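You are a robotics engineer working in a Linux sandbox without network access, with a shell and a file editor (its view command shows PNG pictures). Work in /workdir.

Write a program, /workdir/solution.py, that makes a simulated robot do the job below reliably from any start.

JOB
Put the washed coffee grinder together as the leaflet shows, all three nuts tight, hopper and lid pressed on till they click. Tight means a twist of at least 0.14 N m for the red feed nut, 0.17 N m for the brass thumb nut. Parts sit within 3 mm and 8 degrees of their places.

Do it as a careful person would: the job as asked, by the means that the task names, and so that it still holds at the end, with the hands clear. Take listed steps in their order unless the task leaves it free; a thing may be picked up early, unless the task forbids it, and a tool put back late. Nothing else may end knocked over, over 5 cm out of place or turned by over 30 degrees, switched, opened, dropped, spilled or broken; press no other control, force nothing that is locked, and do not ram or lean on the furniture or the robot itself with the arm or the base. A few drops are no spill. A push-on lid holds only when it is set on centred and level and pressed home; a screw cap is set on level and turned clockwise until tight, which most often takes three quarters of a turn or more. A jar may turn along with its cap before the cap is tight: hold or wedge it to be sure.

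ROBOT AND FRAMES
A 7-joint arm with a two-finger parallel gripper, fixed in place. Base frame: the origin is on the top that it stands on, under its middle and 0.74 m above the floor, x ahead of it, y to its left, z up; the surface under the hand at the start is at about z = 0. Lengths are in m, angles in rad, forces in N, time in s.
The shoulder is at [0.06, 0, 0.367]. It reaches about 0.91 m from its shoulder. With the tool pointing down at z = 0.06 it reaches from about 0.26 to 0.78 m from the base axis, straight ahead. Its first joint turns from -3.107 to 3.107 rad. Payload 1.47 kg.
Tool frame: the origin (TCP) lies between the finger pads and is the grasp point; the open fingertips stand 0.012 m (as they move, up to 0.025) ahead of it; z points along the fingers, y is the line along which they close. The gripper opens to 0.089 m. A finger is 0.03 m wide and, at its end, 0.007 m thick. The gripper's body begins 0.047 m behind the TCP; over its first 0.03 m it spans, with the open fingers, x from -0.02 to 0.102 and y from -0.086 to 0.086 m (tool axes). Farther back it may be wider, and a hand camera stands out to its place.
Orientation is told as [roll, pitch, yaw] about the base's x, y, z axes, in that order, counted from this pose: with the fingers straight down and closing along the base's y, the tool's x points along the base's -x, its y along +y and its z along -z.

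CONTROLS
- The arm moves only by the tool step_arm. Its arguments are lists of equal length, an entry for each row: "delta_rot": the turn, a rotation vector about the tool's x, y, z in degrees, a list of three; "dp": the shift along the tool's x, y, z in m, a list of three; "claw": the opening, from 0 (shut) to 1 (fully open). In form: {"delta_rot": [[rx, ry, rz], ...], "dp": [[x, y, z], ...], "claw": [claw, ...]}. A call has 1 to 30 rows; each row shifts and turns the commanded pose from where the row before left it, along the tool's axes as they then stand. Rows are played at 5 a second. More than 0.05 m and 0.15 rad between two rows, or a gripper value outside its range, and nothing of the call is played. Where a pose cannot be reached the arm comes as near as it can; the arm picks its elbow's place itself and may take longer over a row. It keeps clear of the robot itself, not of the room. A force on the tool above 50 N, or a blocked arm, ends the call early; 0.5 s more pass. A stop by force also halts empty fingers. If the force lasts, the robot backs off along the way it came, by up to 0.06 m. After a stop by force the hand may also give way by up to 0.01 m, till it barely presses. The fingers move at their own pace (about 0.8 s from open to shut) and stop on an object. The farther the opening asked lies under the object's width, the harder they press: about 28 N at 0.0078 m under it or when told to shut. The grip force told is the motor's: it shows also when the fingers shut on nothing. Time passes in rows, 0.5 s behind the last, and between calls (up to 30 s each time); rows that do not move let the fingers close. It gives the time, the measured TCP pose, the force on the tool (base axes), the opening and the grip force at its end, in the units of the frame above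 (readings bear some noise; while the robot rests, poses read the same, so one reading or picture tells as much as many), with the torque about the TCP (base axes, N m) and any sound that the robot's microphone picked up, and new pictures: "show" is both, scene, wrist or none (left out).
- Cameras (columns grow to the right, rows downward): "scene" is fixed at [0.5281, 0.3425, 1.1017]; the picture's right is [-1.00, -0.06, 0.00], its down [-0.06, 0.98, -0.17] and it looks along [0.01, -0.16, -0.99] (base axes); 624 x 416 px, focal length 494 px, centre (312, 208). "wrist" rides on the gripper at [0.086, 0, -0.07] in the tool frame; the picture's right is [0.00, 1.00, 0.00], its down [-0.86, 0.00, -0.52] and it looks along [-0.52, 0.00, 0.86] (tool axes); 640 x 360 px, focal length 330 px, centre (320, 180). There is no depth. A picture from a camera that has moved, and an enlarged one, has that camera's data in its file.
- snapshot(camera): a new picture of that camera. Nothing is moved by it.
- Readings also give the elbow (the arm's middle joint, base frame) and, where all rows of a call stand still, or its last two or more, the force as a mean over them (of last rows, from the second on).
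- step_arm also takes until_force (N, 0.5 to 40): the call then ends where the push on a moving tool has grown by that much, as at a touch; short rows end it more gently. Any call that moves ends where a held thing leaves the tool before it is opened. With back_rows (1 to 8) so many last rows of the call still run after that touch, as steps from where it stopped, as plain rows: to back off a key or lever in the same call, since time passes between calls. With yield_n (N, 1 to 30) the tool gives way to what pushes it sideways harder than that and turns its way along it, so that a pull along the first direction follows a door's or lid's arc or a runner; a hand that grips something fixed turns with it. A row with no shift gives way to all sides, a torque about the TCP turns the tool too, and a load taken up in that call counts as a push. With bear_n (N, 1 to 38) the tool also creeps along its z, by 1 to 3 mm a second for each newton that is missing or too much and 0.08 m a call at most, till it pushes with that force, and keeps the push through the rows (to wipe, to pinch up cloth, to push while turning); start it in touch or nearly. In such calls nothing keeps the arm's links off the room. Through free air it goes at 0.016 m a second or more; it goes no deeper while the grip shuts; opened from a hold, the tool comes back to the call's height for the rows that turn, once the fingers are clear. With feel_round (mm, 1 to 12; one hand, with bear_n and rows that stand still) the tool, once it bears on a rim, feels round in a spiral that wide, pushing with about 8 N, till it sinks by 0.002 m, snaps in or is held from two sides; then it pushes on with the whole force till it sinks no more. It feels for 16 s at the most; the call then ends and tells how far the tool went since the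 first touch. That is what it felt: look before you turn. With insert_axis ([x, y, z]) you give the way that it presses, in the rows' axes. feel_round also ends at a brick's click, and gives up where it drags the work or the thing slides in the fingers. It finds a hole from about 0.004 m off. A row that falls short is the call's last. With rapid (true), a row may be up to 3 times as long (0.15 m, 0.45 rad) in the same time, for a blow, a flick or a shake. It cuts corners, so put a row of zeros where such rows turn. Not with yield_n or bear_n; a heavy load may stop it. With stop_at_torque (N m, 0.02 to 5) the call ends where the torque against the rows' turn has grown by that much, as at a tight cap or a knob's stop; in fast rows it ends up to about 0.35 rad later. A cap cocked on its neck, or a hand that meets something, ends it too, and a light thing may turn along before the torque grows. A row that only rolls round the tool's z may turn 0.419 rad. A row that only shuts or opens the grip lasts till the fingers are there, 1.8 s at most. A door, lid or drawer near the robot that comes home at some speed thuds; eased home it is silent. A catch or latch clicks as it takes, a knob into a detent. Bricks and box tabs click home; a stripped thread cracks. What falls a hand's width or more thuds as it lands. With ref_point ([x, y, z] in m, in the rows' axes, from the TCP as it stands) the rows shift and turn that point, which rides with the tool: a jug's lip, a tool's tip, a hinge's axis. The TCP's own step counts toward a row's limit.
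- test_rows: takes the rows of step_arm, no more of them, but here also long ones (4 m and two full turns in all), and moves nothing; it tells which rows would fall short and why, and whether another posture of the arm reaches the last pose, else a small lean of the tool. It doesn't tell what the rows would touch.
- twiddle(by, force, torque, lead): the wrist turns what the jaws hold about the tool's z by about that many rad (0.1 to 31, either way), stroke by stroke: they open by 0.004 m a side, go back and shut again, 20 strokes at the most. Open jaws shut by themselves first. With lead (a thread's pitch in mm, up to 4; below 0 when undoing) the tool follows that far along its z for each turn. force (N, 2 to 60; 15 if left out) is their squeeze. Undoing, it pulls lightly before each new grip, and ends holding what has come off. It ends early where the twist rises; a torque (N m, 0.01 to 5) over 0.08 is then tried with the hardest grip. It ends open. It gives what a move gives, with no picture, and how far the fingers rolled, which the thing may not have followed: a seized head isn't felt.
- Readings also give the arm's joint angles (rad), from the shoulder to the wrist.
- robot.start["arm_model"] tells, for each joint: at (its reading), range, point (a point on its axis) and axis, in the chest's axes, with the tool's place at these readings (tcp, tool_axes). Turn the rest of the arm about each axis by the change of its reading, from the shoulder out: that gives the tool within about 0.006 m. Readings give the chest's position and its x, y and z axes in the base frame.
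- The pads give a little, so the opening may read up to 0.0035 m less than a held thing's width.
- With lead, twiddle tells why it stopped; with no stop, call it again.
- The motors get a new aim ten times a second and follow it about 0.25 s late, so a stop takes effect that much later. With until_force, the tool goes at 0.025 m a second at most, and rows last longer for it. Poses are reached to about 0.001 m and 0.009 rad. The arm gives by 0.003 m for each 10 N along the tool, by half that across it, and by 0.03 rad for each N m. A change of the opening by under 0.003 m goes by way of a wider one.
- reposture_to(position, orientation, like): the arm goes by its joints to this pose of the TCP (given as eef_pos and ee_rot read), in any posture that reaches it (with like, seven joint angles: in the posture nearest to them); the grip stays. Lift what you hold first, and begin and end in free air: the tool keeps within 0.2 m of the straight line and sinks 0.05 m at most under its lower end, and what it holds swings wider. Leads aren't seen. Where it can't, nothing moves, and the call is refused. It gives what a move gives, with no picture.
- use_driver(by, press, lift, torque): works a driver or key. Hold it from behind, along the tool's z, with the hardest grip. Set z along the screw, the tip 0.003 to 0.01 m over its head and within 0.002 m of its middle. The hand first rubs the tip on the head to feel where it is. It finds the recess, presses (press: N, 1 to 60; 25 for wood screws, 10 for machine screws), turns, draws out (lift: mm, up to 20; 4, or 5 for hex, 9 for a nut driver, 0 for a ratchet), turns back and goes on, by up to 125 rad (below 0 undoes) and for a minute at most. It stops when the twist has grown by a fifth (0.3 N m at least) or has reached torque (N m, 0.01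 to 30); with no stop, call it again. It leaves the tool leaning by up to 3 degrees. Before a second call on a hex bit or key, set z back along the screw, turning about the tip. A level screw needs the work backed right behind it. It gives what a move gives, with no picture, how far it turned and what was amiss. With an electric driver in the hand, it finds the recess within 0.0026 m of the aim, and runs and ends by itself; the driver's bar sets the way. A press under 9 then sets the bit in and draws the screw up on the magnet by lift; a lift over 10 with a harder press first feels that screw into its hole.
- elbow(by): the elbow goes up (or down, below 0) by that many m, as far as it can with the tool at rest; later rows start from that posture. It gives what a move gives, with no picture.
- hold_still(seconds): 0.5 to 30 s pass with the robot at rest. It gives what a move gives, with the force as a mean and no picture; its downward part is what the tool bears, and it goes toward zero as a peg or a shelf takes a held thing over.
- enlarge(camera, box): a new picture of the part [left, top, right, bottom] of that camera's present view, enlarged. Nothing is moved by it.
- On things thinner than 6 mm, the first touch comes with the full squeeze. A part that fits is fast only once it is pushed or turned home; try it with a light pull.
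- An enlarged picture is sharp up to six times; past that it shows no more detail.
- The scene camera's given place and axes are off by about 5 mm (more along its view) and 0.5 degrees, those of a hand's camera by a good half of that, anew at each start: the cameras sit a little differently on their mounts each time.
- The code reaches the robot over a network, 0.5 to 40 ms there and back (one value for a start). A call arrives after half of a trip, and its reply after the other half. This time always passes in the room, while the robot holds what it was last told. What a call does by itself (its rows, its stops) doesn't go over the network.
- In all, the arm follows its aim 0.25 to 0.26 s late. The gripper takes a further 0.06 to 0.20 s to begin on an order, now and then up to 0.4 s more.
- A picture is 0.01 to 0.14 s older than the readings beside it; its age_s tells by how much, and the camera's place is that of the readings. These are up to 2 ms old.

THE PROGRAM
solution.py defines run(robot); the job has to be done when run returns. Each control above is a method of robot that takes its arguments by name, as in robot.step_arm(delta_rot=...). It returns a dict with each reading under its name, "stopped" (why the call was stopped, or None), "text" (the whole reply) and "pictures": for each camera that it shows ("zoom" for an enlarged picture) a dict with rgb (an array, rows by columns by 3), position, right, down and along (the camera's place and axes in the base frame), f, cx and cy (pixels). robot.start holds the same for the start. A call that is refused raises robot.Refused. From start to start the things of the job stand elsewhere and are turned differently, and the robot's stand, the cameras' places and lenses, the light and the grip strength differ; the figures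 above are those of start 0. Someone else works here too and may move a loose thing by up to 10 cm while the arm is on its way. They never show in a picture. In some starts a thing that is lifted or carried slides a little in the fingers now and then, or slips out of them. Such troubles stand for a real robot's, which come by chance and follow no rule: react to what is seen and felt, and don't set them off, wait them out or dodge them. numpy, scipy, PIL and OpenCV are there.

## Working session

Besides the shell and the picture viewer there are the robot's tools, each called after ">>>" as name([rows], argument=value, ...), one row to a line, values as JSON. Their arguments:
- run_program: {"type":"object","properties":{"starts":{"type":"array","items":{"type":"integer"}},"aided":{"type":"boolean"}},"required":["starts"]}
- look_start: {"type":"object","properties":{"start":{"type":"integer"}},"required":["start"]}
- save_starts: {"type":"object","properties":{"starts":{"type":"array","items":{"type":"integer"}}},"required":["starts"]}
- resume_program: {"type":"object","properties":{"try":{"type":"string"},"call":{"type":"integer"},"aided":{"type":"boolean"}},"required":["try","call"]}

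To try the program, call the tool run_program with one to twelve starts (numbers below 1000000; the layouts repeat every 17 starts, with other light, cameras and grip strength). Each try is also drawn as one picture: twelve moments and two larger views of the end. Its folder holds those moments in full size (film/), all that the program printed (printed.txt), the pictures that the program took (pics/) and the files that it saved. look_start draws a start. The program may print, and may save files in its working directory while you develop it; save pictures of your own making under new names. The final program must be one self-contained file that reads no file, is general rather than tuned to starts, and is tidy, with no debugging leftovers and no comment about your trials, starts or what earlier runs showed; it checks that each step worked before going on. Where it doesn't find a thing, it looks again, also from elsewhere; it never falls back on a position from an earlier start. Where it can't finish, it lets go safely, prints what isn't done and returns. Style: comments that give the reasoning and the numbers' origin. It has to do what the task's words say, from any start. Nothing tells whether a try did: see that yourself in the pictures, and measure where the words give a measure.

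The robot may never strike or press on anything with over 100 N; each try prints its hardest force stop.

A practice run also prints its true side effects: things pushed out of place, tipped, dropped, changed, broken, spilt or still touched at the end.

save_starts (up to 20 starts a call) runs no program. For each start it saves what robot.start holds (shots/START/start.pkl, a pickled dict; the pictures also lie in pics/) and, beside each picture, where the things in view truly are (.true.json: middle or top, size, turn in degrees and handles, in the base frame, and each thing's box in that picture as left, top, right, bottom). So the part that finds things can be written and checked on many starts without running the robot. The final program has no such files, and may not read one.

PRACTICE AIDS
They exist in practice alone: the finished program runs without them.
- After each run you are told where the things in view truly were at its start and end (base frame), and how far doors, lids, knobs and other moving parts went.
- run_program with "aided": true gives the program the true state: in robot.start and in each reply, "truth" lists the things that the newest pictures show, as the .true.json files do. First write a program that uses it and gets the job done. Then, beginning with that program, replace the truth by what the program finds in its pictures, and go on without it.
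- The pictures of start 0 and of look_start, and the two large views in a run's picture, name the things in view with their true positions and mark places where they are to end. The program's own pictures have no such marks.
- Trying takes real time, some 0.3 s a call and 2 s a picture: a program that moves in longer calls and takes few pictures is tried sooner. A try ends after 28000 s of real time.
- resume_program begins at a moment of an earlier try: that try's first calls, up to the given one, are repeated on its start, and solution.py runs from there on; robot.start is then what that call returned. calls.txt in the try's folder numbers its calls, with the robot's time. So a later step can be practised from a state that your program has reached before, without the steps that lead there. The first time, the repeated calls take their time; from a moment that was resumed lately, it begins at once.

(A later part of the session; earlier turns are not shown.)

```bash
cd /workdir; ls; wc -l src/*.py dev/*.py; cat src/a_head.py src/b_shapes.py src/c_parts.py
```

```text
__pycache__
dev
mont.py
pics
runs
shots
solution.py
src
start0
   76 src/a_head.py
  159 src/b_shapes.py
  108 src/c_parts.py
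  168 src/d_arm.py
  130 src/e_sight.py
   86 src/f_room.py
  211 src/g_scan.py
   50 src/h_eyes.py
  198 src/i_job.py
  179 src/j_build.py
   77 dev/base0.py
   26 dev/cands.py
   31 dev/common.py
   21 dev/dbg.py
   21 dev/fit_base.py
   17 dev/fit_base2.py
   22 dev/fit_base3.py
   20 dev/fit_base4.py
   23 dev/fit_base5.py
   59 dev/fit_parts.py
  111 dev/shapefit.py
    8 dev/t_scan.py
   18 dev/x_first.py
   46 dev/x_motion.py
   19 dev/x_survey.py
 1884 total
"""Assembles the coffee grinder in the order of its leaflet."""
import itertools

import cv2
import numpy as np
from scipy.spatial.transform import Rotation

MM = 1e-3
UP = np.array([0.0, 0.0, 1.0])


class Trouble(Exception):
    """A step did not work; the message says what was seen or felt."""


# ------------------------------------------------------------------ poses

def rot(vector):
    angle = norm(vector)
    x, y, z = np.asarray(vector) / max(angle, 1e-12)
    K = np.array([[0, -z, y], [z, 0, -x], [-y, x, 0]])
    return np.eye(3) + np.sin(angle) * K + (1 - np.cos(angle)) * K @ K


def rotvec(matrix):
    return Rotation.from_matrix(matrix[:3, :3]).as_rotvec()


def pose(place=(0, 0, 0), axes=np.eye(3)):
    T = np.eye(4)
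    T[:3, :3], T[:3, 3] = axes, place
    return T


def flat(x, y, yaw=0.0, z=0.0):
    """The pose of something that stands upright."""
    return pose((x, y, z), rot(UP * yaw))


def inv(T):
    return pose(-T[:3, :3].T @ T[:3, 3], T[:3, :3].T)


def apply(T, points):
    return np.asarray(points) @ T[:3, :3].T + T[:3, 3]


def shifted(T, by):
    return pose(T[:3, 3] + by, T[:3, :3])


def at_height(T, z):
    return shifted(T, UP * (z - T[2, 3]))


def yaw_of(T):
    return np.arctan2(T[1, 0], T[0, 0])


def tilt_of(T):
    return np.arccos(np.clip(T[2, 2], -1, 1))


def apart(A, B):
    """The level distance between two poses."""
    return norm(A[:2, 3] - B[:2, 3])


def wrap(angle, period=2 * np.pi):
    return (angle + period / 2) % period - period / 2


def norm(v):
    return float(np.linalg.norm(v))



# ----------------------------------------------------------------- shapes

class Outline:
    """A polygon (mm) with a fast test for points well inside it."""
    CELL = 0.1

    def __init__(self, corners):
        self.corners = np.array(corners, float)
        self.mask = None

    def contains(self, u, v, grow):
        if self.mask is None:
            self.origin = self.corners.min(0) - 1
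            cells = (self.corners - self.origin) / self.CELL
            mask = np.zeros(cells.max(0).astype(int)[::-1] + 11, np.uint8)
            cv2.fillPoly(mask, [np.round(cells).astype(np.int32)], 1)
            change = cv2.dilate if grow else cv2.erode
            self.mask = change(mask, np.ones((5, 5), np.uint8)).astype(bool)
        h, w = self.mask.shape
        col = np.clip((u - self.origin[0]) / self.CELL + 0.5, 0, w - 1).astype(int)
        row = np.clip((v - self.origin[1]) / self.CELL + 0.5, 0, h - 1).astype(int)
        return self.mask[row, col]


def line(a, b, step):
    """Points along a straight edge, each with the edge's direction."""
    a, b = np.asarray(a, float), np.asarray(b, float)
    length = norm(b - a)
    n = int(length / step + 0.37)
    along = (np.arange(n) + 0.5) / max(n, 1)
    return np.hstack([a + np.outer(along, b - a),
                      np.tile((b - a) / max(length, 1e-9), (n, 1))])


class Lathe:
    """A profile of (radius, height) points, turned about an upright axis.
    A point with a third entry is a corner too soft to show as an edge."""

    def __init__(self, profile, x=0.0, cut=False):
        self.sharp = [p for p in profile if len(p) == 2 and p[0] > 0]
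        self.profile = np.array([p[:2] for p in profile], float)
        self.outline = Outline([(r if r > 0 else -1, z) for r, z in self.profile])
        self.x, self.cut = x, cut

    def contains(self, p):
        return self.outline.contains(np.hypot(p[..., 0] - self.x, p[..., 1]),
                                     p[..., 2], self.cut)

    def creases(self, step):
        found = []
        for r, z in self.sharp:
            n = max(20, int(2 * np.pi * r / step + 0.37))
            a = np.arange(n) * 2 * np.pi / n
            c, s = np.cos(a), np.sin(a)
            found.append(np.c_[r * c + self.x, r * s, np.full(n, z), -s, c, np.zeros(n)])
        return found

    def contours(self, eye, step):
        """Where the line of sight grazes a wall, the wall shows an edge too."""
        found = []
        away = np.hypot(eye[0] - self.x, eye[1]) + 1e-9
        bearing = np.arctan2(eye[1], eye[0] - self.x)
        for (r0, z0), (r1, z1) in zip(self.profile, self.profile[1:]):
            if z1 - z0 > 1.5 and r0 > 0 and not self.cut:
                cosine = (r0 + (r1 - r0) / (z1 - z0) * (eye[2] - z0)) / away
                if abs(cosine) < 0.98:
                    for a in bearing + np.array([1, -1]) * np.arccos(cosine):
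                        c, s = np.cos(a), np.sin(a)
                        found.append(line((r0 * c + self.x, r0 * s, z0),
                                          (r1 * c + self.x, r1 * s, z1), step))
        return found


class Prism:
    """An outline drawn out from lo to hi: upward, or along x for a (y, z) one."""

    def __init__(self, corners, lo, hi, along_x=False, cut=False):
        self.outline, self.lo, self.hi, self.cut = Outline(corners), lo, hi, cut
        self.order = [1, 2, 0] if along_x else [0, 1, 2]

    def contains(self, p):
        u, v, w = (p[..., i] for i in self.order)
        slack = 0.2 if self.cut else -0.2
        return ((w > self.lo - slack) & (w < self.hi + slack)
                & self.outline.contains(u, v, self.cut))

    def contours(self, eye, step):
        return []

    def creases(self, step):
        back, found = np.argsort(self.order), []
        corners = self.outline.corners
        for a, b in zip(corners, np.roll(corners, 1, 0)):
            for p, q in ((np.r_[a, self.lo], np.r_[b, self.lo]),
                         (np.r_[a, self.hi], np.r_[b, self.hi]),
                         (np.r_[a, self.lo], np.r_[a, self.hi])):
                found.append(line(p[back], q[back], step))
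        return found


def box(x0, x1, y0, y1, z0, z1, cut=False):
    return Prism([(x0, y0), (x1, y0), (x1, y1), (x0, y1)], z0, z1, cut=cut)


class Shape:
    """Solids and cuts, given in mm; the methods speak metres."""

    def __init__(self, *solids):
        self.solids = solids
        self.lumps = [np.vstack(s.creases(4.0) + s.contours(np.array([1e3, 0, 0]), 4.0))[:, :3] * MM
                      for s in solids if not s.cut]
        self.points = np.vstack(self.lumps)
        self.lo, self.hi = self.points.min(0), self.points.max(0)
        self.height = self.hi[2]
        self.radius = np.hypot(*self.points[:, :2].T).max()
        self.step = max(0.8, self.radius / MM / 50)
        edges = np.vstack([e for s in solids for e in s.creases(self.step)])
        # A true edge has the solid right beside it, which a cut's need not.
        around = 0.7 * np.array(list(itertools.product((-1, 1), repeat=3)))
        self.creases = edges[self.contains(edges[:, None, :3] + around).any(1)]
        self.sketches = {}

    def contains(self, p):
        inside = np.zeros(p.shape[:-1], bool)
        for s in self.solids:
            inside = inside & ~s.contains(p) if s.cut else inside | s.contains(p)
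        return inside

    def hides(self, points, eye):
        """Which of the points have the shape between them and the eye."""
        p, ray = points / MM, eye / MM - points / MM
        ray /= np.linalg.norm(ray, axis=1, keepdims=True)
        safe = np.where(np.abs(ray) < 1e-9, 1e-9, ray)
        t0, t1 = (self.lo / MM - 1 - p) / safe, (self.hi / MM + 1 - p) / safe
        near = np.maximum(np.minimum(t0, t1).max(1), 0.4)
        far = np.maximum(t0, t1).min(1)
        hidden, meets = np.zeros(len(p), bool), far > near
        if meets.any():
            t = near[meets, None] + (far - near)[meets, None] * np.linspace(0, 1, 36) ** 1.5
            hidden[meets] = self.contains(p[meets, None] + t[..., None] * ray[meets, None]).any(1)
        return hidden

    def edges(self, eye, most=2000):
        """Points and directions of the edges that show from the eye."""
        e = np.vstack([self.creases]
                      + [e for s in self.solids for e in s.contours(eye / MM, self.step)])
        e = e[::1 + len(e) // most]
        e = e[~self.hides(e[:, :3] * MM, eye)]
        return e[:, :3] * MM, e[:, 3:]

    def sketch(self, eye):
        """Fewer edges, as seen from about that way, kept for the next search."""
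        way = tuple(np.round(5 * eye / norm(eye)))
        if way not in self.sketches:
            self.sketches[way] = self.edges(np.array(way) / 8, most=280)
        return self.sketches[way]


# ------------------------------------------------------------------ parts
# Sizes are in mm, measured in close pictures from the hand camera. Each part's
# origin is under its axis, at its foot. The base's x runs through its studs,
# and its pocket is on the -y side.

def stud(x, top):
    return Lathe([(0, 68, 0), (3.92, 68, 0), (3.92, top - 1.2, 0), (3.0, top), (0, top)], x)


def tube(radius, bore, height, outer_chamfer, inner_chamfer):
    return Lathe([(bore, 0), (radius, 0), (radius, height - outer_chamfer),
                  (radius - outer_chamfer, height), (bore + inner_chamfer, height),
                  (bore, height - inner_chamfer, 0)])


def square_hole(height):
    return box(-4.85, 4.85, -4.85, 4.85, -1, height, cut=True)


def stud_holes(radius, height):
    return [Lathe([(0, 0), (radius, 0, 0), (radius, height), (0, height)], x, cut=True)
            for x in (-60, 60)]


def vane(turn):
    corners = np.array([(-23.9, -1, 0), (23.9, -1, 0), (23.9, 1, 0), (-23.9, 1, 0)])
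    return Prism((corners @ rot(UP * turn).T)[:, :2], 1, 8.6)


BASE = Shape(
    box(-79.2, 79.2, -44.35, 54.1, 0, 65.2),  # as its rounded edges appear
    Lathe([(26.5, 68, 0), (29.9, 68, 0), (29.9, 81.4, 0), (29.5, 81.8), (26.5, 81.8)]),
    stud(-60, 136.2), stud(60, 136.2), stud(0, 122.1), box(-4.43, 4.43, -4.43, 4.43, 68, 107.3),
    box(-17.7, 17.7, -57.8, -44, 34, 55.7), box(-12.55, 12.55, -54.6, -48.5, 36, 55.7, cut=True))
CHUTE_SIDE = [(18.25, 18), (18.25, 32.2), (-1.6, 32.2), (-19.6, 14.1), (-19.6, 0), (-13.7, 0),
              (4.3, 18)]
CHUTE = Shape(
    Prism(CHUTE_SIDE, 11.1, 13.8, along_x=True), Prism(CHUTE_SIDE, -13.8, -11.1, along_x=True),
    Prism([(18.25, 18), (18.25, 20.9), (2.4, 20.9), (-19.6, 0.3), (-13.7, 0), (4.3, 18)],
          -11.1, 11.1, along_x=True),
    box(-11.9, 11.9, 11.85, 16.7, 0, 19))
SWEEPER = Shape(Lathe([(0, 0), (24.7, 0), (24.7, 2.9), (10.5, 2.9), (10.5, 20), (0, 20)]),
                vane(np.pi / 4), vane(-np.pi / 4), square_hole(20))
CONE = Shape(Lathe([(0, 0), (15.25, 0), (15.25, 7.6), (9.7, 18), (0, 18)]), square_hole(18))
RED_NUT = Shape(tube(10.76, 4.3, 19, 0.9, 0.7))
SLEEVE = Shape(tube(8.93, 4.62, 20, 0.5, 0.4))
CARRIER = Shape(
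    Lathe([(19.1, 0), (29.05, 0), (29.05, 21.9), (24.36, 21.9), (24.36, 11.4), (19.1, 11.4)]),
    box(-5.2, 5.2, 23, 35, 11.4, 21.9, cut=True), box(-5.2, 5.2, -35, -23, 11.4, 21.9, cut=True),
    box(27, 71.6, -11.8, 11.8, 7.9, 17.5), box(-71.6, -27, -11.8, 11.8, 7.9, 17.5),
    *[Lathe([(0, 17.5, 0), (8.7, 17.5, 0), (8.7, 34), (0, 34)], x) for x in (-60, 60)],
    *stud_holes(4.67, 34))
RING_BURR = Shape(Lathe([(16, 0, 0), (22.45, 0), (22.45, 21.8), (18.9, 21.8), (13.9, 6)]),
                  box(-3.5, 3.5, 21, 28.1, 2.5, 8.8), box(-3.5, 3.5, -28.1, -21, 2.5, 8.8))
PLATE = Shape(
    Lathe([(17.3, 0), (29, 0), (29, 5), (21.4, 5), (21.4, 21.8), (17.9, 21.8), (17.3, 20.8, 0)]),
    box(27, 71.9, -11.9, 11.9, 0, 5.2), box(-71.9, -27, -11.9, 11.9, 0, 5.2),
    *stud_holes(4.53, 5.2))
BRASS_NUT = Shape(Lathe([(4.17, 0, 0), (8.5, 0), (8.5, 4.9, 0), (12.4, 4.9), (12.4, 15),
                         (11.4, 16), (4.97, 16), (4.17, 15.2, 0)]))
SCALE_RING = Shape(tube(28, 22.33, 13, 0.7, 1.1))
HOPPER = Shape(Lathe([(13.6, 0), (17, 0), (17, 10, 0), (22, 10), (22, 14), (28.1, 30, 0),
                      (28.1, 68), (25.1, 68), (25.1, 30, 0), (13.6, 14)]))
LID = Shape(Lathe([(0, 0), (23, 0), (24.5, 7.2, 0), (28.96, 7.2), (28.96, 11), (7.95, 12, 0),
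                   (9.3, 24.2), (7.54, 26), (0, 26)]))
# The leaflet is a board that leans back, its lower edge at -y.
LEAFLET = Shape(Prism([(-96.5, 1), (-94, 0), (96.5, 263), (94, 265)], -210, 210, along_x=True))


class Kind:
    """What there is to know about one kind of part; lengths are given in mm.

    core: the radius of its widest round patch, seen from above
    period: the turn after which it looks the same; 0 if it is round
    hue: log(red / blue) and log(red / green), less those of the table
    width, tips: the grip, and how high over its foot the fingertips end
    ways: the hand's headings that fit it, from its x; None if any does
    seats: its places on the base, as (x, y, z of its foot)
    entry: how high over its seat it meets its stud, shaft or socket"""

    def __init__(self, name, shape, core, period, hue, width=0, tips=0, ways=None,
                 seats=(), entry=0):
        self.name, self.shape, self.period, self.ways = name, shape, period, ways
        self.hue = np.array(hue)
        self.core, self.width, self.tips, self.entry = (v * MM for v in (core, width, tips, entry))
        self.seats = [pose(np.array(seat) * MM) for seat in seats]


QUARTER, HALF, WHOLE = np.pi / 2, np.pi, 2 * np.pi
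GRINDER = Kind("grinder base", BASE, 62, WHOLE, (0.3, 0.16))
STEPS = [  # in the leaflet's order
    Kind("grounds chute", CHUTE, 17, WHOLE, (0.23, 0.12), 27.6, 20, (QUARTER, -QUARTER),
         [(0, -65.8, 37.7)], 18),
    Kind("grounds sweeper", SWEEPER, 25, QUARTER, (0.45, 0.2), 21, 10, None, [(0, 0, 70)], 52),
    Kind("cone burr", CONE, 15, QUARTER, (0.05, 0.03), 30.5, 1.5, None, [(0, 0, 90)], 32),
    Kind("red feed nut", RED_NUT, 11, 0, (0.93, 0.7), 21.5, 4, None, [(0, 0, 108)], 14),
    Kind("spacer sleeve", SLEEVE, 9, 0, (0.21, 0.11), 17.9, 5, None,
         [(-60, 0, 70), (60, 0, 70)], 66),
    Kind("burr carrier", CARRIER, 29, HALF, (0.3, 0.13), 57.5, 6, (0, HALF), [(0, 0, 82)], 46),
    Kind("ring burr", RING_BURR, 23, HALF, (0.1, 0.06), 45.5, 12, None, [(0, 0, 93.4)], 34),
    Kind("throat plate", PLATE, 29, HALF, (0.3, 0.15), 42.8, 7, None, [(0, 0, 116)], 20),
    Kind("brass thumb nut", BRASS_NUT, 12.4, 0, (1.2, 0.33), 24.8, 4, None,
         [(-60, 0, 121), (60, 0, 121)], 15),
    Kind("orange scale ring", SCALE_RING, 28, 0, (0.8, 0.38), 56, 2, None, [(0, 0, 121)], 17),
    Kind("bean hopper", HOPPER, 28, 0, (0.45, 0.21), 56.2, 42, None, [(0, 0, 128)], 10),
    Kind("grinder lid", LID, 29, 0, (0.32, 0.16), 18.6, 13, None, [(0, 0, 189)], 7)]
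```

```bash
cd /workdir; cat src/d_arm.py src/e_sight.py
```

```text
# -------------------------------------------------------------------- arm

SHOULDER = np.array([0.06, 0.0, 0.367])
HAND_DOWN = np.diag([1.0, -1.0, -1.0])  # fingers down, camera towards +x
ZERO_TURN = np.diag([-1.0, 1.0, -1.0])  # tool axes at roll = pitch = yaw = 0
FULL_WIDTH = 0.089
MAX_TWIST = 2.85  # the last joint ends at 3.05 rad
ROW_SHIFT, ROW_TURN = 0.045, 0.14  # just under what a row allows


def hand(place, heading, lean=0.0):
    """A tool pose: the camera's side faces the heading, and with a lean
    above 0 the fingers point towards that side."""
    return pose(place, rot(UP * heading) @ HAND_DOWN @ rot([0, lean, 0]))


def stance(T):
    """A tool pose as the arm sees it: bearing, radius, height, the twist of
    the wrist, and the lean about the tool's x and y."""
    x, y, z = T[:3, 3]
    bearing = np.arctan2(y, x - SHOULDER[0])
    down = T[:3, :3].T @ -UP
    axis = np.cross(down, UP)
    lean = axis * np.arctan2(norm(axis), down[2]) / max(norm(axis), 1e-12)
    heading = yaw_of(T[:3, :3] @ rot(lean).T)
    return np.array([bearing, np.hypot(x - SHOULDER[0], y), z,
                     wrap(heading - bearing), lean[0], lean[1]])


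def from_stance(s):
    bearing, radius, z, twist = s[:4]
    place = (SHOULDER[0] + radius * np.cos(bearing), radius * np.sin(bearing), z)
    return hand(place, bearing + twist) @ pose(axes=rot([s[4], s[5], 0]))


def arc(A, B):
    """Rows from A to B round the shoulder, never winding the wrist past its stop."""
    a, b = stance(A), stance(B)
    d = b - a
    shift = norm([d[0] * max(a[1], b[1]), d[1], d[2]])
    turn = abs(d[0] + d[3]) + norm(d[4:])
    n = int(np.ceil(max(shift / ROW_SHIFT, turn / ROW_TURN, abs(d[3]) / 0.25, 1e-6)))
    return [from_stance(a + d * k / n) for k in range(1, n + 1)]


def straight(A, B, step=ROW_SHIFT):
    shift, turn = B[:3, 3] - A[:3, 3], rotvec(inv(A) @ B)
    n = int(np.ceil(max(norm(shift) / step, norm(turn) / ROW_TURN, 1e-6)))
    return [pose(A[:3, 3] + shift * k / n, A[:3, :3] @ rot(turn * k / n))
            for k in range(1, n + 1)]


def tip_reach(width):
    """How far the fingertips stand ahead of the TCP. They swing on 55 mm
    links, from 12 mm when open to 25 mm when nearly shut."""
    out = 0.0355 - (FULL_WIDTH - width) / 2
    return np.sqrt(0.055 ** 2 - out ** 2) - 0.030


class Chain:
    """The arm's joints. The third is left at zero, which keeps the elbow up."""
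    FREE = [0, 1, 3, 4, 5, 6]

    def __init__(self, start):
        model = start["arm_model"]
        chest = pose(start["chest position"], np.array(start["chest axes"]).T)
        self.at, self.range = np.array(model["at"]), np.array(model["range"])
        self.points = apply(chest, model["point"])
        self.axes = np.array([chest[:3, :3] @ a / norm(a) for a in model["axis"]])
        self.tool = chest @ pose(model["tcp"], np.array(model["tool_axes"]).T)

    def forward(self, q):
        T, points, axes = np.eye(4), [], []
        for point, axis, angle in zip(self.points, self.axes, q - self.at):
            points.append(apply(T, point))
            axes.append(T[:3, :3] @ axis)
            R = rot(axis * angle)
            T = T @ pose(point - R @ point, R)
        return T @ self.tool, np.array(points), np.array(axes)

    def solve(self, goal, guess=None):
        """Joint angles for the pose, with room to spare at the joints' ends and
        the elbow never quite straight, or None."""
        s = stance(goal)
        q = np.array([s[0], 0.3, 0, 1.8, 0, 1, -s[3]]) if guess is None else guess.copy()
        low, high = self.range[:, 0] + 0.05, self.range[:, 1] - 0.05
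        low[3] = 0.55
        for _ in range(25):
            T, points, axes = self.forward(q)
            # 0.3 m of lever weighs a turn against a shift.
            error = np.r_[goal[:3, 3] - T[:3, 3], 0.3 * rotvec(goal @ inv(T))]
            if norm(error) < 0.5 * MM:
                return q
            J = np.vstack([np.cross(axes, T[:3, 3] - points).T, 0.3 * axes.T])[:, self.FREE]
            step = np.linalg.solve(J.T @ J + 1e-4 * np.eye(6), J.T @ error)
            q[self.FREE] += step * min(1, 0.4 / np.abs(step).max())
            q = np.clip(q, low, high)
        return None


class Arm:
    """The robot's controls, in poses of the base frame."""

    def __init__(self, robot):
        self.robot, self.chain = robot, Chain(robot.start)
        self.note(robot.start)
        self.aim, self.opening = self.tool, FULL_WIDTH

    def note(self, reply):
        turn = Rotation.from_euler("xyz", reply["ee_rot"]).as_matrix()
        self.tool = pose(reply["eef_pos"], turn @ ZERO_TURN)
        self.width, self.joints = reply["width"], np.array(reply["joint angles"])
        self.force = np.array(reply["force"])
        self.reply = reply
        return reply

    def special(self, control, **arguments):
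        """A control that moves the arm by itself, and leaves its aim where it ends."""
        reply = self.note(getattr(self.robot, control)(**arguments))
        self.aim = self.tool
        return reply

    def rest(self, seconds=0.5):
        return self.note(self.robot.hold_still(seconds=seconds))

    def rows(self, path):
        steps = [inv(A) @ B for A, B in zip([self.aim] + path, path)]
        return dict(delta_rot=[np.degrees(rotvec(S)).tolist() for S in steps],
                    dp=[S[:3, 3].tolist() for S in steps],
                    claw=[self.opening / FULL_WIDTH] * len(steps))

    def play(self, path, **options):
        """Plays the poses as rows. Tells whether the tool got to the last one."""
        for k in range(0, len(path), 30):
            part = path[k:k + 30]
            reply = self.note(self.robot.step_arm(**self.rows(part), show="none", **options))
            miss = inv(part[-1]) @ self.tool
            # The aim stays as commanded, unless the call was cut short.
            if reply["stopped"] or norm(miss[:3, 3]) > 6 * MM or norm(rotvec(miss)) > 0.04:
                self.aim = self.tool
                return False
            self.aim = part[-1]
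        return True

    def move(self, goal, step=ROW_SHIFT, **options):
        return self.play(straight(self.aim, goal, step), **options)

    def lower(self, z, force=5.0, step=2 * MM):
        """Straight down to that height or to a touch; tells whether it touched."""
        goal = at_height(self.aim, z)
        touched = not self.move(goal, step, until_force=force)
        if touched and apart(goal, self.tool) < 3 * MM:
            self.aim = at_height(goal, self.tool[2, 3])  # a touch leaves the aim on its line
        return touched

    def settle(self, goal):
        """The joints stick by up to 1 mm, so aim past the goal by what is missing."""
        for _ in range(4):
            shift, turn = (goal - self.tool)[:3, 3], rotvec(goal @ inv(self.tool))
            if norm(shift[:2]) < 0.35 * MM and abs(shift[2]) < MM and norm(turn) < 0.006:
                break
            self.move(pose(self.aim[:3, 3] + 0.7 * shift, rot(0.7 * turn) @ self.aim[:3, :3]))

    def grip(self, opening):
        self.opening = float(np.clip(opening, 0, FULL_WIDTH))
        self.play([self.aim] * 4)


# --------------------------------------------------------------- pictures

class Picture:
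    """Pixels, and the pose of the camera (x right, y down, z along) that took them."""

    def __init__(self, rgb, camera, f, centre):
        self.rgb, self.camera, self.f, self.centre = rgb, camera, f, np.array(centre)
        self.size = np.array(rgb.shape[1::-1])
        # The root evens out the grain between dark and bright parts.
        self.smooth = cv2.GaussianBlur(16 * np.sqrt(rgb.astype(np.float32) + 4), (0, 0), 0.7)

    @classmethod
    def of(cls, shot):
        u, _, vt = np.linalg.svd(np.array([shot["right"], shot["down"], shot["along"]]).T)
        return cls(shot["rgb"], pose(shot["position"], u @ vt), shot["f"],
                   (shot["cx"] - 0.5, shot["cy"] - 0.5))

    @property
    def eye(self):
        return self.camera[:3, 3]

    def pixels(self, points):
        p = apply(inv(self.camera), points)
        return self.centre + self.f * p[..., :2] / np.maximum(p[..., 2:], 1e-3)

    def rays(self, uv):
        """Lines of sight, in the camera's axes."""
        uv = (np.asarray(uv) - self.centre) / self.f
        return np.concatenate([uv, np.ones_like(uv[..., :1])], -1)

    def on_level(self, uv, z=0.0):
        rays = self.rays(uv) @ self.camera[:3, :3].T
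        return self.eye + rays * (z - self.eye[2]) / np.minimum(rays[..., 2:], -1e-3)

    def shows(self, uv, border=3):
        return ((uv > border) & (uv < self.size - 1 - border)).all(-1)

    def nearest_edges(self, uv, across, reach):
        """For each pixel, how far across the best colour step lies, and its strength."""
        t = np.arange(-reach - 1, reach + 1.01, 0.5)
        profile = 0
        for aside in (-1.5, 0, 1.5):
            xy = (uv + aside * across[:, ::-1] * [1, -1])[:, None] + t[:, None] * across[:, None]
            profile += cv2.remap(self.smooth, xy.astype(np.float32), None, cv2.INTER_LINEAR,
                                 borderMode=cv2.BORDER_REPLICATE) / 3
        step, t = np.linalg.norm(profile[:, 2:] - profile[:, :-2], axis=2), t[2:-2]
        before, here, after = step[:, :-2], step[:, 1:-1], step[:, 2:]
        # Among clear steps the nearer one wins.
        worth = np.minimum(here, 30) * np.exp(-(t / reach) ** 2) * (here >= before) * (here > after)
        pick = np.arange(len(uv)), worth.argmax(1)
        a, b, c = before[pick], here[pick], after[pick]
        offset = t[pick[1]] + 0.25 * (a - c) / np.minimum(a - 2 * b + c, -1e-6)
        found = worth[pick] > 0
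        return np.where(found, offset, 0), np.where(found, b, 0)

    def trace(self, T, edges):
        """For edges of a thing at T: the places, pixels and pixel directions
        of those in view."""
        points = apply(T, edges[0])
        uv = self.pixels(points)
        tangent = self.pixels(points + 0.1 * MM * edges[1] @ T[:3, :3].T) - uv
        length = np.linalg.norm(tangent, axis=1)
        keep = self.shows(uv)
        keep &= length > 0.1 * length[keep].max(initial=0)  # not those seen end on
        return points[keep], uv[keep], tangent[keep] / length[keep, None]


def unblocked_edges(shape, T, eye, blockers):
    points, along = shape.edges(apply(inv(T), eye))
    keep = np.ones(len(points), bool)
    for other, place in blockers:
        keep &= ~other.hides(apply(inv(place) @ T, points), apply(inv(place), eye))
    return points[keep], along[keep]


def nudge(p):
    return pose(p[:3], rot(p[3:]))


def fit(shape, T, pictures, give, frame=None, blockers=(), reach=1.5 * MM, camera_give=None):
    """Moves the shape till its edges lie on those in the pictures.

    give is how far T may be off: three shifts and three turns, in the axes of
    frame. With camera_give the cameras are corrected too, all alike. Returns
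    the pose, the share of its edges that were found, and the cameras' nudge."""
    frame = pose(T[:3, 3]) if frame is None else frame
    give = np.maximum(np.r_[give, np.zeros(6) if camera_give is None else camera_give], 1e-7)
    p, place = np.zeros(12), T
    models = [unblocked_edges(shape, T, picture.eye, blockers) for picture in pictures]
    for span in reach * np.array([1, 0.7, 0.5, 0.3, 0.3]):
        rows, seen = [], 0
        for picture, edges in zip(pictures, models):
            # Nudging the camera is the same as nudging the scene the other way.
            camera = picture.camera
            back = camera @ inv(nudge(p[6:])) @ inv(camera)
            points, uv, tangent = picture.trace(back @ place, edges)
            if len(points) < 12:
                continue
            pixel = norm(points.mean(0) - picture.eye) / picture.f
            across = tangent[:, ::-1] * [1, -1]
            offset, strength = picture.nearest_edges(uv, across, max(span / pixel, 1.5))
            # Each edge found fixes a plane through the eye that the point must lie in.
            target = uv + offset[:, None] * across
            normal = np.cross(picture.rays(target), picture.rays(target + tangent))
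            normal /= np.linalg.norm(normal, axis=1, keepdims=True)
            local = apply(inv(camera), points)
            in_frame = apply(inv(frame), points)
            normal_f = normal @ (inv(frame) @ camera)[:3, :3].T
            J = np.hstack([normal_f, np.cross(in_frame, normal_f),
                           -normal, -np.cross(local, normal)])
            # Neighbouring points err alike: a picture counts as some 30 points,
            # each good to 0.08 mm or a quarter of a pixel.
            weight = np.clip(strength / 20, 0, 1) * (strength > 4) * 30 / len(points)
            rows.append(np.c_[J, (normal * local).sum(1), weight / max(0.08 * MM, pixel / 4) ** 2,
                              np.full(len(J), max(span / 3, 0.15 * MM, pixel / 2))])
            seen += len(points)
        if not rows:
            return T, 0.0, np.eye(4)
        rows = np.vstack(rows)
        J, (miss, weight, scale), step = rows[:, :12] * give, rows[:, 12:].T, np.zeros(12)
        for _ in range(6):
            w = weight / (1 + ((miss + J @ step) / scale) ** 2) ** 2
            step = -np.linalg.solve(J.T @ (J * w[:, None]) + np.eye(12),
                                    J.T @ (w * miss) + p / give)
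        p += step * give
        place = frame @ nudge(p[:6]) @ inv(frame) @ T
    found = (weight > 0) & (np.abs(miss + J @ step) < 2 * scale)
    return place, found.sum() / seen, nudge(p[6:])
```

```bash
cd /workdir; cat src/f_room.py src/g_scan.py src/h_eyes.py
```

```text
# ------------------------------------------------------------------- room

class Block:
    """Room that something takes up: a box at T from lo to hi, or the cylinder
    within it. A slope cuts it down to a wedge that rises along its y."""

    def __init__(self, T, lo, hi, cylinder=False, slope=None):
        lo, hi = np.array(lo), np.array(hi)
        self.frame = T @ pose((lo + hi) / 2)
        self.half, self.slope = (hi - lo) / 2, slope
        self.corner = self.half[:2].min() if cylinder else 0.0

    def distance(self, points):
        p = apply(inv(self.frame), points)
        q = np.abs(p) - self.half
        x, y = q[..., 0] + self.corner, q[..., 1] + self.corner
        side = np.hypot(np.maximum(x, 0), np.maximum(y, 0)) - self.corner
        distance = np.hypot(np.maximum(side, 0), np.maximum(q[..., 2], 0))
        if self.slope:
            rise = (p[..., 2] - self.slope * p[..., 1]) / np.hypot(1, self.slope)
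            return np.maximum(distance, rise)
        return distance


def blocks_of(shape, T):
    if shape is LEAFLET:
        # 10 mm are added for a place that is known from afar only.
        return [Block(T, shape.lo - 0.01 * np.array([1, 2, 0]), shape.hi + 0.01 * np.array([1, 0, 1]),
                      slope=265 / 193)]
    solids = [s for s in shape.solids if not s.cut]
    blocks = [Block(T, lump.min(0), lump.max(0), isinstance(solid, Lathe))
              for solid, lump in zip(solids, shape.lumps)]
    if shape is BASE:
        blocks.append(Block(T, (-0.08, -0.045, 0), (0.08, 0.055, 0.07)))
    return blocks


# The robot's own stand, as the scene camera shows it: the plate, the round
# foot under it and the arm's column on it.
STAND = [Block(np.eye(4), (-0.13, -0.127, 0.065), (0.144, 0.222, 0.102)),
         Block(np.eye(4), (-0.12, -0.12, 0), (0.12, 0.12, 0.07), cylinder=True),
         Block(np.eye(4), (0.005, -0.055, 0.1), (0.115, 0.055, 0.42), cylinder=True)]

# One finger as it hides things from the hand camera, 1 mm larger all round:
# its pad's face at y = 0, its tip at z = 0.
FINGER = Shape(box(-17, 17, -1, 8.5, -70, 1), box(-10, 10, 0, 14, -70, -6),
               box(-17, 17, 0, 36, -90, -32))


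def fingers(tool, width):
    return [(FINGER, tool @ flat(0, 0, turn) @ pose((0, width / 2, tip_reach(width))))
            for turn in (0, HALF)]


def hand_balls(width):
    """The hand as balls (x, y, z, radius) in the tool frame."""
    # A finger, by (x, y out from its pad, z from its tip, radius) in mm.
    finger = [(x, y, z, 0) for x in range(-15, 16, 5) for y in (0, 7) for z in (0, -6, -13, -22)]
    finger += [(x, 7, z, 6) for x in (-9, 0, 9) for z in (-14, -24, -34)]
    finger += [(x, y, z, 11) for x in (-7, 7) for y, z in ((11, -44), (19, -53), (26, -62),
                                                           (31, -73), (31, -85))]
    finger = np.array(finger) * MM + [0, width / 2, tip_reach(width), 0]
    body = [(0, y, -67, 20) for y in (-30, -10, 10, 30)]
    body += [(0, y, z, r) for y in (-16, 16) for z, r in ((-90, 30), (-115, 38))]
    body += [(0, 0, -150, 46), (0, 0, -190, 46), (0, 0, -235, 55)]
    camera = [(x, y, z, 14) for x, z in ((78, -68), (98, -80), (90, -92), (106, -96))
              for y in (-12, 12)] + [(60, 0, -110, 20)]
    return np.vstack([finger, finger * [1, -1, 1, 1], np.array(body + camera) * MM])


def clearance(poses, balls, blocks):
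    """The least gap between the balls, carried through the poses, and the blocks."""
    poses = np.array(poses)
    points = balls[:, :3] @ poses[:, :3, :3].transpose(0, 2, 1) + poses[:, None, :3, 3]
    gap = 0.05  # more than this is of no interest
    for block in blocks:
        near = block.distance(poses[:, :3, 3]) < 0.2 + 0.15 * (block.half[2] > 0.1)
        if near.any():
            gap = min(gap, (block.distance(points[near]) - balls[:, 3]).min())
    return gap


def over_table(T, balls):
    return (apply(T, balls[:, :3])[:, 2] - balls[:, 3]).min()


# ---------------------------------------------------------------- finding

def blur(image, sigma):
    return cv2.GaussianBlur(image.astype(np.float32), (0, 0), sigma)


def disc(radius):
    return cv2.getStructuringElement(cv2.MORPH_ELLIPSE, (2 * radius + 1,) * 2)


def table_colour(tint):
    """The table is the big blue thing: its log colour, and the pixels like it."""
    blue, bright = tint[..., 2] - tint[..., 0], tint.mean(-1)
    bluish = (blue > 0.17) & (bright > np.log(55))
    if bluish.mean() < 0.02:
        raise Trouble("no table in the picture")
    colour = np.median(tint[bluish], axis=0)
    like = (np.abs(blue - colour[2] + colour[0]) < 0.22) & (np.abs(bright - colour.mean()) < 0.55)
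    return colour, like & (blue > 0.1)


class TopView(Picture):
    """A picture redrawn as if its camera looked straight down, with a
    millimetre of the table to each pixel, and what is bare table in it."""
    WAYS = 8  # edge directions told apart
    MARGIN = 40  # the farthest that a search slides, in pixels

    def __init__(self, source):
        _, like = table_colour(np.log(blur(source.rgb, 1) + 10))
        like = cv2.morphologyEx(like.astype(np.uint8), cv2.MORPH_OPEN, disc(3))
        ground = source.on_level(np.argwhere(like)[::7, ::-1])[:, :2]
        lo = np.maximum(ground.min(0) - 0.04, [-0.4, -1.0])
        hi = np.minimum(ground.max(0) + 0.04, [1.05, 1.0])
        if (hi - lo).min() < 0.05:
            raise Trouble("no table in the picture")
        x, y = np.meshgrid(np.arange(lo[0], hi[0], MM), np.arange(hi[1], lo[1], -MM))
        uv = source.pixels(np.dstack([x, y, 0 * x])).astype(np.float32)
        rgb = cv2.remap(source.rgb, uv, None, cv2.INTER_LINEAR, borderMode=cv2.BORDER_REPLICATE)
        eye = source.eye
        super().__init__(rgb, pose(eye, HAND_DOWN), eye[2] / MM,
                         ((eye[0] - lo[0]) / MM, (hi[1] - eye[1]) / MM))
        self.source, self.valid = source, source.shows(uv, 1)
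        self.find_edges()
        self.find_table()

    def find_edges(self):
        dx, dy = (cv2.Sobel(self.smooth, cv2.CV_32F, *d) / 8 for d in ((1, 0), (0, 1)))
        xx, yy, xy = (dx * dx).sum(2), (dy * dy).sum(2), (dx * dy).sum(2)
        self.slope = np.sqrt(xx + yy)
        across = np.arctan2(2 * xy, xx - yy) / 2
        ridge = self.slope >= 0.97 * blur(self.slope, 1.2)
        strength = np.clip((self.slope - 1.5) / 4, 0, 1) * ridge * self.valid
        self.edge_maps = np.stack([
            (100 * blur(strength * (np.abs(wrap(across - k * np.pi / self.WAYS, np.pi)) < 0.4),
                        0.6)).astype(np.uint8) for k in range(self.WAYS)])
        self.edge_maps = np.pad(self.edge_maps, [(0,), (self.MARGIN,), (self.MARGIN,)])

    def find_table(self):
        tint = np.log(blur(self.rgb, 0.8) + 10)
        _, like = table_colour(np.where(self.valid[..., None], tint, 0))
        like &= self.valid & (self.slope < 4)
        # The light varies over the table, so compare with the table close by.
        small = cv2.resize(np.dstack([tint * like[..., None], like]), None, fx=0.125, fy=0.125,
                           interpolation=cv2.INTER_AREA)
        small = blur(small, 3) + 0.01 * blur(small, 15) + 1e-6 * small.mean((0, 1))
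        self.tint = tint - cv2.resize(small[..., :3] / small[..., 3:], tuple(self.size))
        bright = self.tint.mean(2)
        hue = np.linalg.norm(self.tint - bright[..., None], axis=2)
        bare = like & (hue < 0.1) & (bright > -0.35) & (bright < 0.25)
        self.bare = cv2.morphologyEx(bare.astype(np.uint8), cv2.MORPH_OPEN, disc(2)) > 0
        # The table is the hull of its large bare patches.
        _, label, stats, _ = cv2.connectedComponentsWithStats(self.bare.astype(np.uint8))
        area = np.r_[0, stats[1:, cv2.CC_STAT_AREA]]
        self.table = np.zeros(bare.shape, np.uint8)
        if area.max() > 0:
            hull = cv2.convexHull(cv2.findNonZero((area > area.max() / 8)[label].astype(np.uint8)))
            cv2.fillConvexPoly(self.table, hull, 1)
        self.table = (self.table > 0) & self.valid
        # Rings show the table through their middle; 50 mm across at the most.
        self.covered = self.table & (area < 2200)[label]

    def spots(self):
        """Middles and radii of the round patches that cover the table and
        have some bare table round them, largest first."""
        depth = cv2.distanceTransform(self.covered.astype(np.uint8), cv2.DIST_L2, 5)
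        peaks = np.argwhere((depth >= cv2.dilate(depth, disc(4))) & (depth > 5) & (depth < 95))
        circle = np.c_[np.cos(np.arange(0, WHOLE, 0.1)), np.sin(np.arange(0, WHOLE, 0.1))]
        found = []
        for v, u in sorted(peaks.tolist(), key=lambda p: -depth[p[0], p[1]]):
            ring = np.clip((u, v) + (1.3 * depth[v, u] + 10) * circle, 0, self.size - 1).astype(int)
            if (self.bare[ring[:, 1], ring[:, 0]].mean() > 0.15
                    and all(np.hypot(u - a, v - b) > 0.8 * r for a, b, r in found)):
                found.append((u, v, depth[v, u]))
        return found

    def slide(self, shape, T, reach):
        """The best shift of up to reach pixels for the shape's edges, and its worth."""
        _, uv, tangent = self.trace(T, shape.sketch(apply(inv(T), self.eye)))
        if len(uv) < 12:
            return 0.0, T
        way = np.round(np.arctan2(tangent[:, 0], -tangent[:, 1]) * self.WAYS / np.pi).astype(int)
        windows = np.lib.stride_tricks.sliding_window_view(
            self.edge_maps, (2 * reach + 1,) * 2, axis=(1, 2))
        u, v = (np.round(uv).astype(int) + self.MARGIN - reach).T
        worth = windows[way % self.WAYS, v, u].sum(0, dtype=np.uint16) / len(uv)
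        row, col = np.unravel_index(worth.argmax(), worth.shape)
        lifted = 1 - shape.height / 2 / self.eye[2]  # what is nearer the eye moves faster
        return worth.max() / 100, shifted(T, np.array([col - reach, reach - row, 0]) * MM * lifted)

    def outline(self, shape, T):
        """A window of the picture and the shape's silhouette in it."""
        uv = self.pixels(apply(T, shape.points))
        lo = np.clip(uv.min(0) - 11, 0, self.size - 1).astype(int)
        hi = np.clip(uv.max(0) + 11, lo + 1, self.size).astype(int)
        mask = np.zeros((hi - lo)[::-1], np.uint8)
        for lump in shape.lumps:
            corners = np.round(self.pixels(apply(T, lump)) - lo).astype(np.int32)
            cv2.fillConvexPoly(mask, cv2.convexHull(corners), 1)
        return np.s_[lo[1]:hi[1], lo[0]:hi[0]], mask

    def judge(self, shape, T, hue):
        """From 0 to 1: how well the silhouette is covered, how bare a band
        round it is, and how near the hue inside is to the given one."""
        window, mask = self.outline(shape, T)
        band = cv2.dilate(mask, disc(9)) > cv2.dilate(mask, disc(4))
        inside = (mask > 0) & ~self.bare[window]
        if not inside.any() or not band.any():
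            return 0.0
        table = self.table[window]
        covered = (self.covered[window] | ~table)[mask > 0].mean()
        bare = (self.bare[window] + 0.6 * ~table)[band].mean()
        red, green, blue = np.median(self.tint[window][inside], axis=0)
        off = np.abs(np.array([red - blue, red - green]) - hue) / (0.3 * hue + [0.15, 0.07])
        # Glare bleaches metal, so a wrong hue counts for a third at the most.
        return covered ** 2 * min(bare / 0.7, 1) ** 0.5 * (1 - np.clip(off.max() - 1, 0, 1) / 3)

    def try_kind(self, kind, u, v):
        """How well the kind explains the spot, and in which pose."""
        shape = kind.shape
        middle = self.on_level((u, v), min(shape.height / 2, 0.035))
        yaws = np.arange(0, kind.period + 1e-6, np.clip(3 * MM / shape.radius, 0.05, 0.2))
        reach = int(4 + 0.55 * min(kind.core / MM, 45))
        worth, T = max((self.slide(shape, flat(*middle[:2], yaw), reach) for yaw in yaws),
                       key=lambda tried: tried[0])
        if worth < 0.25:
            return 0.0, T
        give = [3 * MM, 3 * MM, 0, 0, 0, 0.1 * (kind.period > 0)]
        T, share, _ = fit(shape, T, [self.source], give, reach=2 * MM)
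        # A thing cut off by the picture's border is no sure find.
        whole = self.source.shows(self.source.pixels(apply(T, shape.points))).mean()
        return share * min(worth / 0.45, 1) * whole * self.judge(shape, T, kind.hue), T

    def claim(self, taken, shape, T):
        """Marks the silhouette as taken, unless it largely is already."""
        window, mask = self.outline(shape, T)
        if not mask.any() or taken[window][mask > 0].mean() > 0.35:
            return False
        taken[window] |= mask > 0
        return True

    def find(self, kinds, known=(), within=None):
        """The things of these kinds, as (score, kind, pose), best first. What
        the known (shape, pose) pairs explain is passed over, and with within =
        (pose, distance) so is all that lies farther from there."""
        taken, found = np.zeros(self.bare.shape, bool), []
        for shape, T in known:
            window, mask = self.outline(shape, T)
            taken[window] |= mask > 0
        sure = taken.copy()
        for u, v, radius in self.spots():
            if sure[v, u] or within and apart(pose(self.on_level((u, v))), within[0]) > within[1]:
                continue
            for kind in kinds:
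                if 0.5 * kind.core < radius * MM < 1.4 * kind.core + 7 * MM:
                    score, T = self.try_kind(kind, u, v)
                    if score > 0.42:
                        found.append((score, kind, T))
                    if score > 0.72:
                        self.claim(sure, kind.shape, T)
        found.sort(key=lambda one: -one[0])
        return [one for one in found if self.claim(taken, one[1].shape, one[2])]

    def find_leaflet(self):
        """The leaflet's pose, or None. Any long straight side of a large patch
        may be its lower edge."""
        contours, _ = cv2.findContours(self.covered.astype(np.uint8), cv2.RETR_LIST,
                                       cv2.CHAIN_APPROX_SIMPLE)
        tried = []
        for contour in contours:
            if cv2.contourArea(contour) < 15000:
                continue
            corners = self.on_level(cv2.approxPolyDP(contour, 5, True)[:, 0].astype(float))
            for a, b in zip(corners, np.roll(corners, 1, 0)):
                if norm(b - a) < 0.08:
                    continue
                yaws = np.arctan2(*(b - a)[1::-1]) + np.arange(-0.04, 0.041, 0.01)
                for (end, turn, side), yaw in itertools.product(
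                        [(a, 0, 1), (b, 0, -1), (a, HALF, -1), (b, HALF, 1)], yaws):
                    T = flat(*end[:2], yaw + turn) @ flat(side * 0.21, 0.0965)
                    tried.append(self.slide(LEAFLET, T, 15))
        best = 0.4, None
        for _, T in sorted(tried, key=lambda one: -one[0])[:12]:
            T, share, _ = fit(LEAFLET, T, [self], [0.01, 0.01, 0, 0, 0, 0.03], reach=8 * MM)
            window, mask = self.outline(LEAFLET, T)
            face = (mask > 0) & self.table[window]
            pale = (self.tint[window].mean(2) > -0.3) & ~self.bare[window]
            if face.sum() > 12000:
                best = max(best, (share * pale[face].mean(), T), key=lambda one: one[0])
        return best[1]


# ---------------------------------------------------------------- cameras

class Eyes:
    """Takes pictures. The hand camera's place is taken from the tool's pose and
    a mount that gets corrected, since the one told is some mm off."""

    def __init__(self, robot, arm):
        self.robot, self.arm = robot, arm
        self.wide = Picture.of(robot.start["pictures"]["wrist"])
        self.told = self.mount = inv(arm.tool) @ self.wide.camera
        self.scene_error = np.zeros(3)

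    def hand_view(self, points=None):
        """A picture from the hand, enlarged to the points if any are given."""
        self.arm.rest()
        if points is None:
            shot = self.robot.snapshot(camera="wrist")["pictures"]["wrist"]
        else:
            self.wide.camera, size = self.arm.tool @ self.mount, self.wide.size
            uv = self.wide.pixels(points)
            half = size * np.clip(((np.ptp(uv, axis=0) + 30) / size).max(), 0.25, 0.98) / 2
            middle = np.clip((uv.min(0) + uv.max(0)) / 2, half, size - half)
            frame = np.r_[middle - half, middle + half].tolist()
            shot = self.robot.enlarge(camera="wrist", box=frame)["pictures"]["zoom"]
        picture = Picture.of(shot)
        # The camera's axes are told more finely than the tool's angles.
        picture.tool = pose(self.arm.tool[:3, 3], (picture.camera @ inv(self.told))[:3, :3])
        picture.camera = picture.tool @ self.mount
        picture.fingers = fingers(picture.tool, self.arm.width)
        return picture

    def scene_view(self):
        """The scene picture, pieced together from enlarged ninths of it."""
        whole = Picture.of(self.robot.snapshot(camera="scene")["pictures"]["scene"])
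        width, height = whole.size
        rgb = cv2.resize(whole.rgb, (3 * width, 3 * height), interpolation=cv2.INTER_CUBIC)
        _, table = table_colour(np.log(blur(rgb, 2) + 10))
        for i, j in itertools.product(range(3), repeat=2):
            window = np.s_[j * height:(j + 1) * height, i * width:(i + 1) * width]
            if table[window].mean() > 0.04:
                frame = (np.array([i, j, i + 1, j + 1]) / 3 * [width, height, width, height])
                shot = self.robot.enlarge(camera="scene", box=frame.tolist())["pictures"]["zoom"]
                tile = cv2.resize(shot["rgb"], (width, height))
                # Each ninth has an exposure of its own.
                gain = np.median(((rgb[window] + 1.0) / (tile + 1.0))[table[window]], axis=0)
                rgb[window] = np.clip(tile * gain, 0, 255)
        return Picture(rgb, shifted(whole.camera, -self.scene_error), 3 * whole.f,
                       3 * whole.centre + 1)
```

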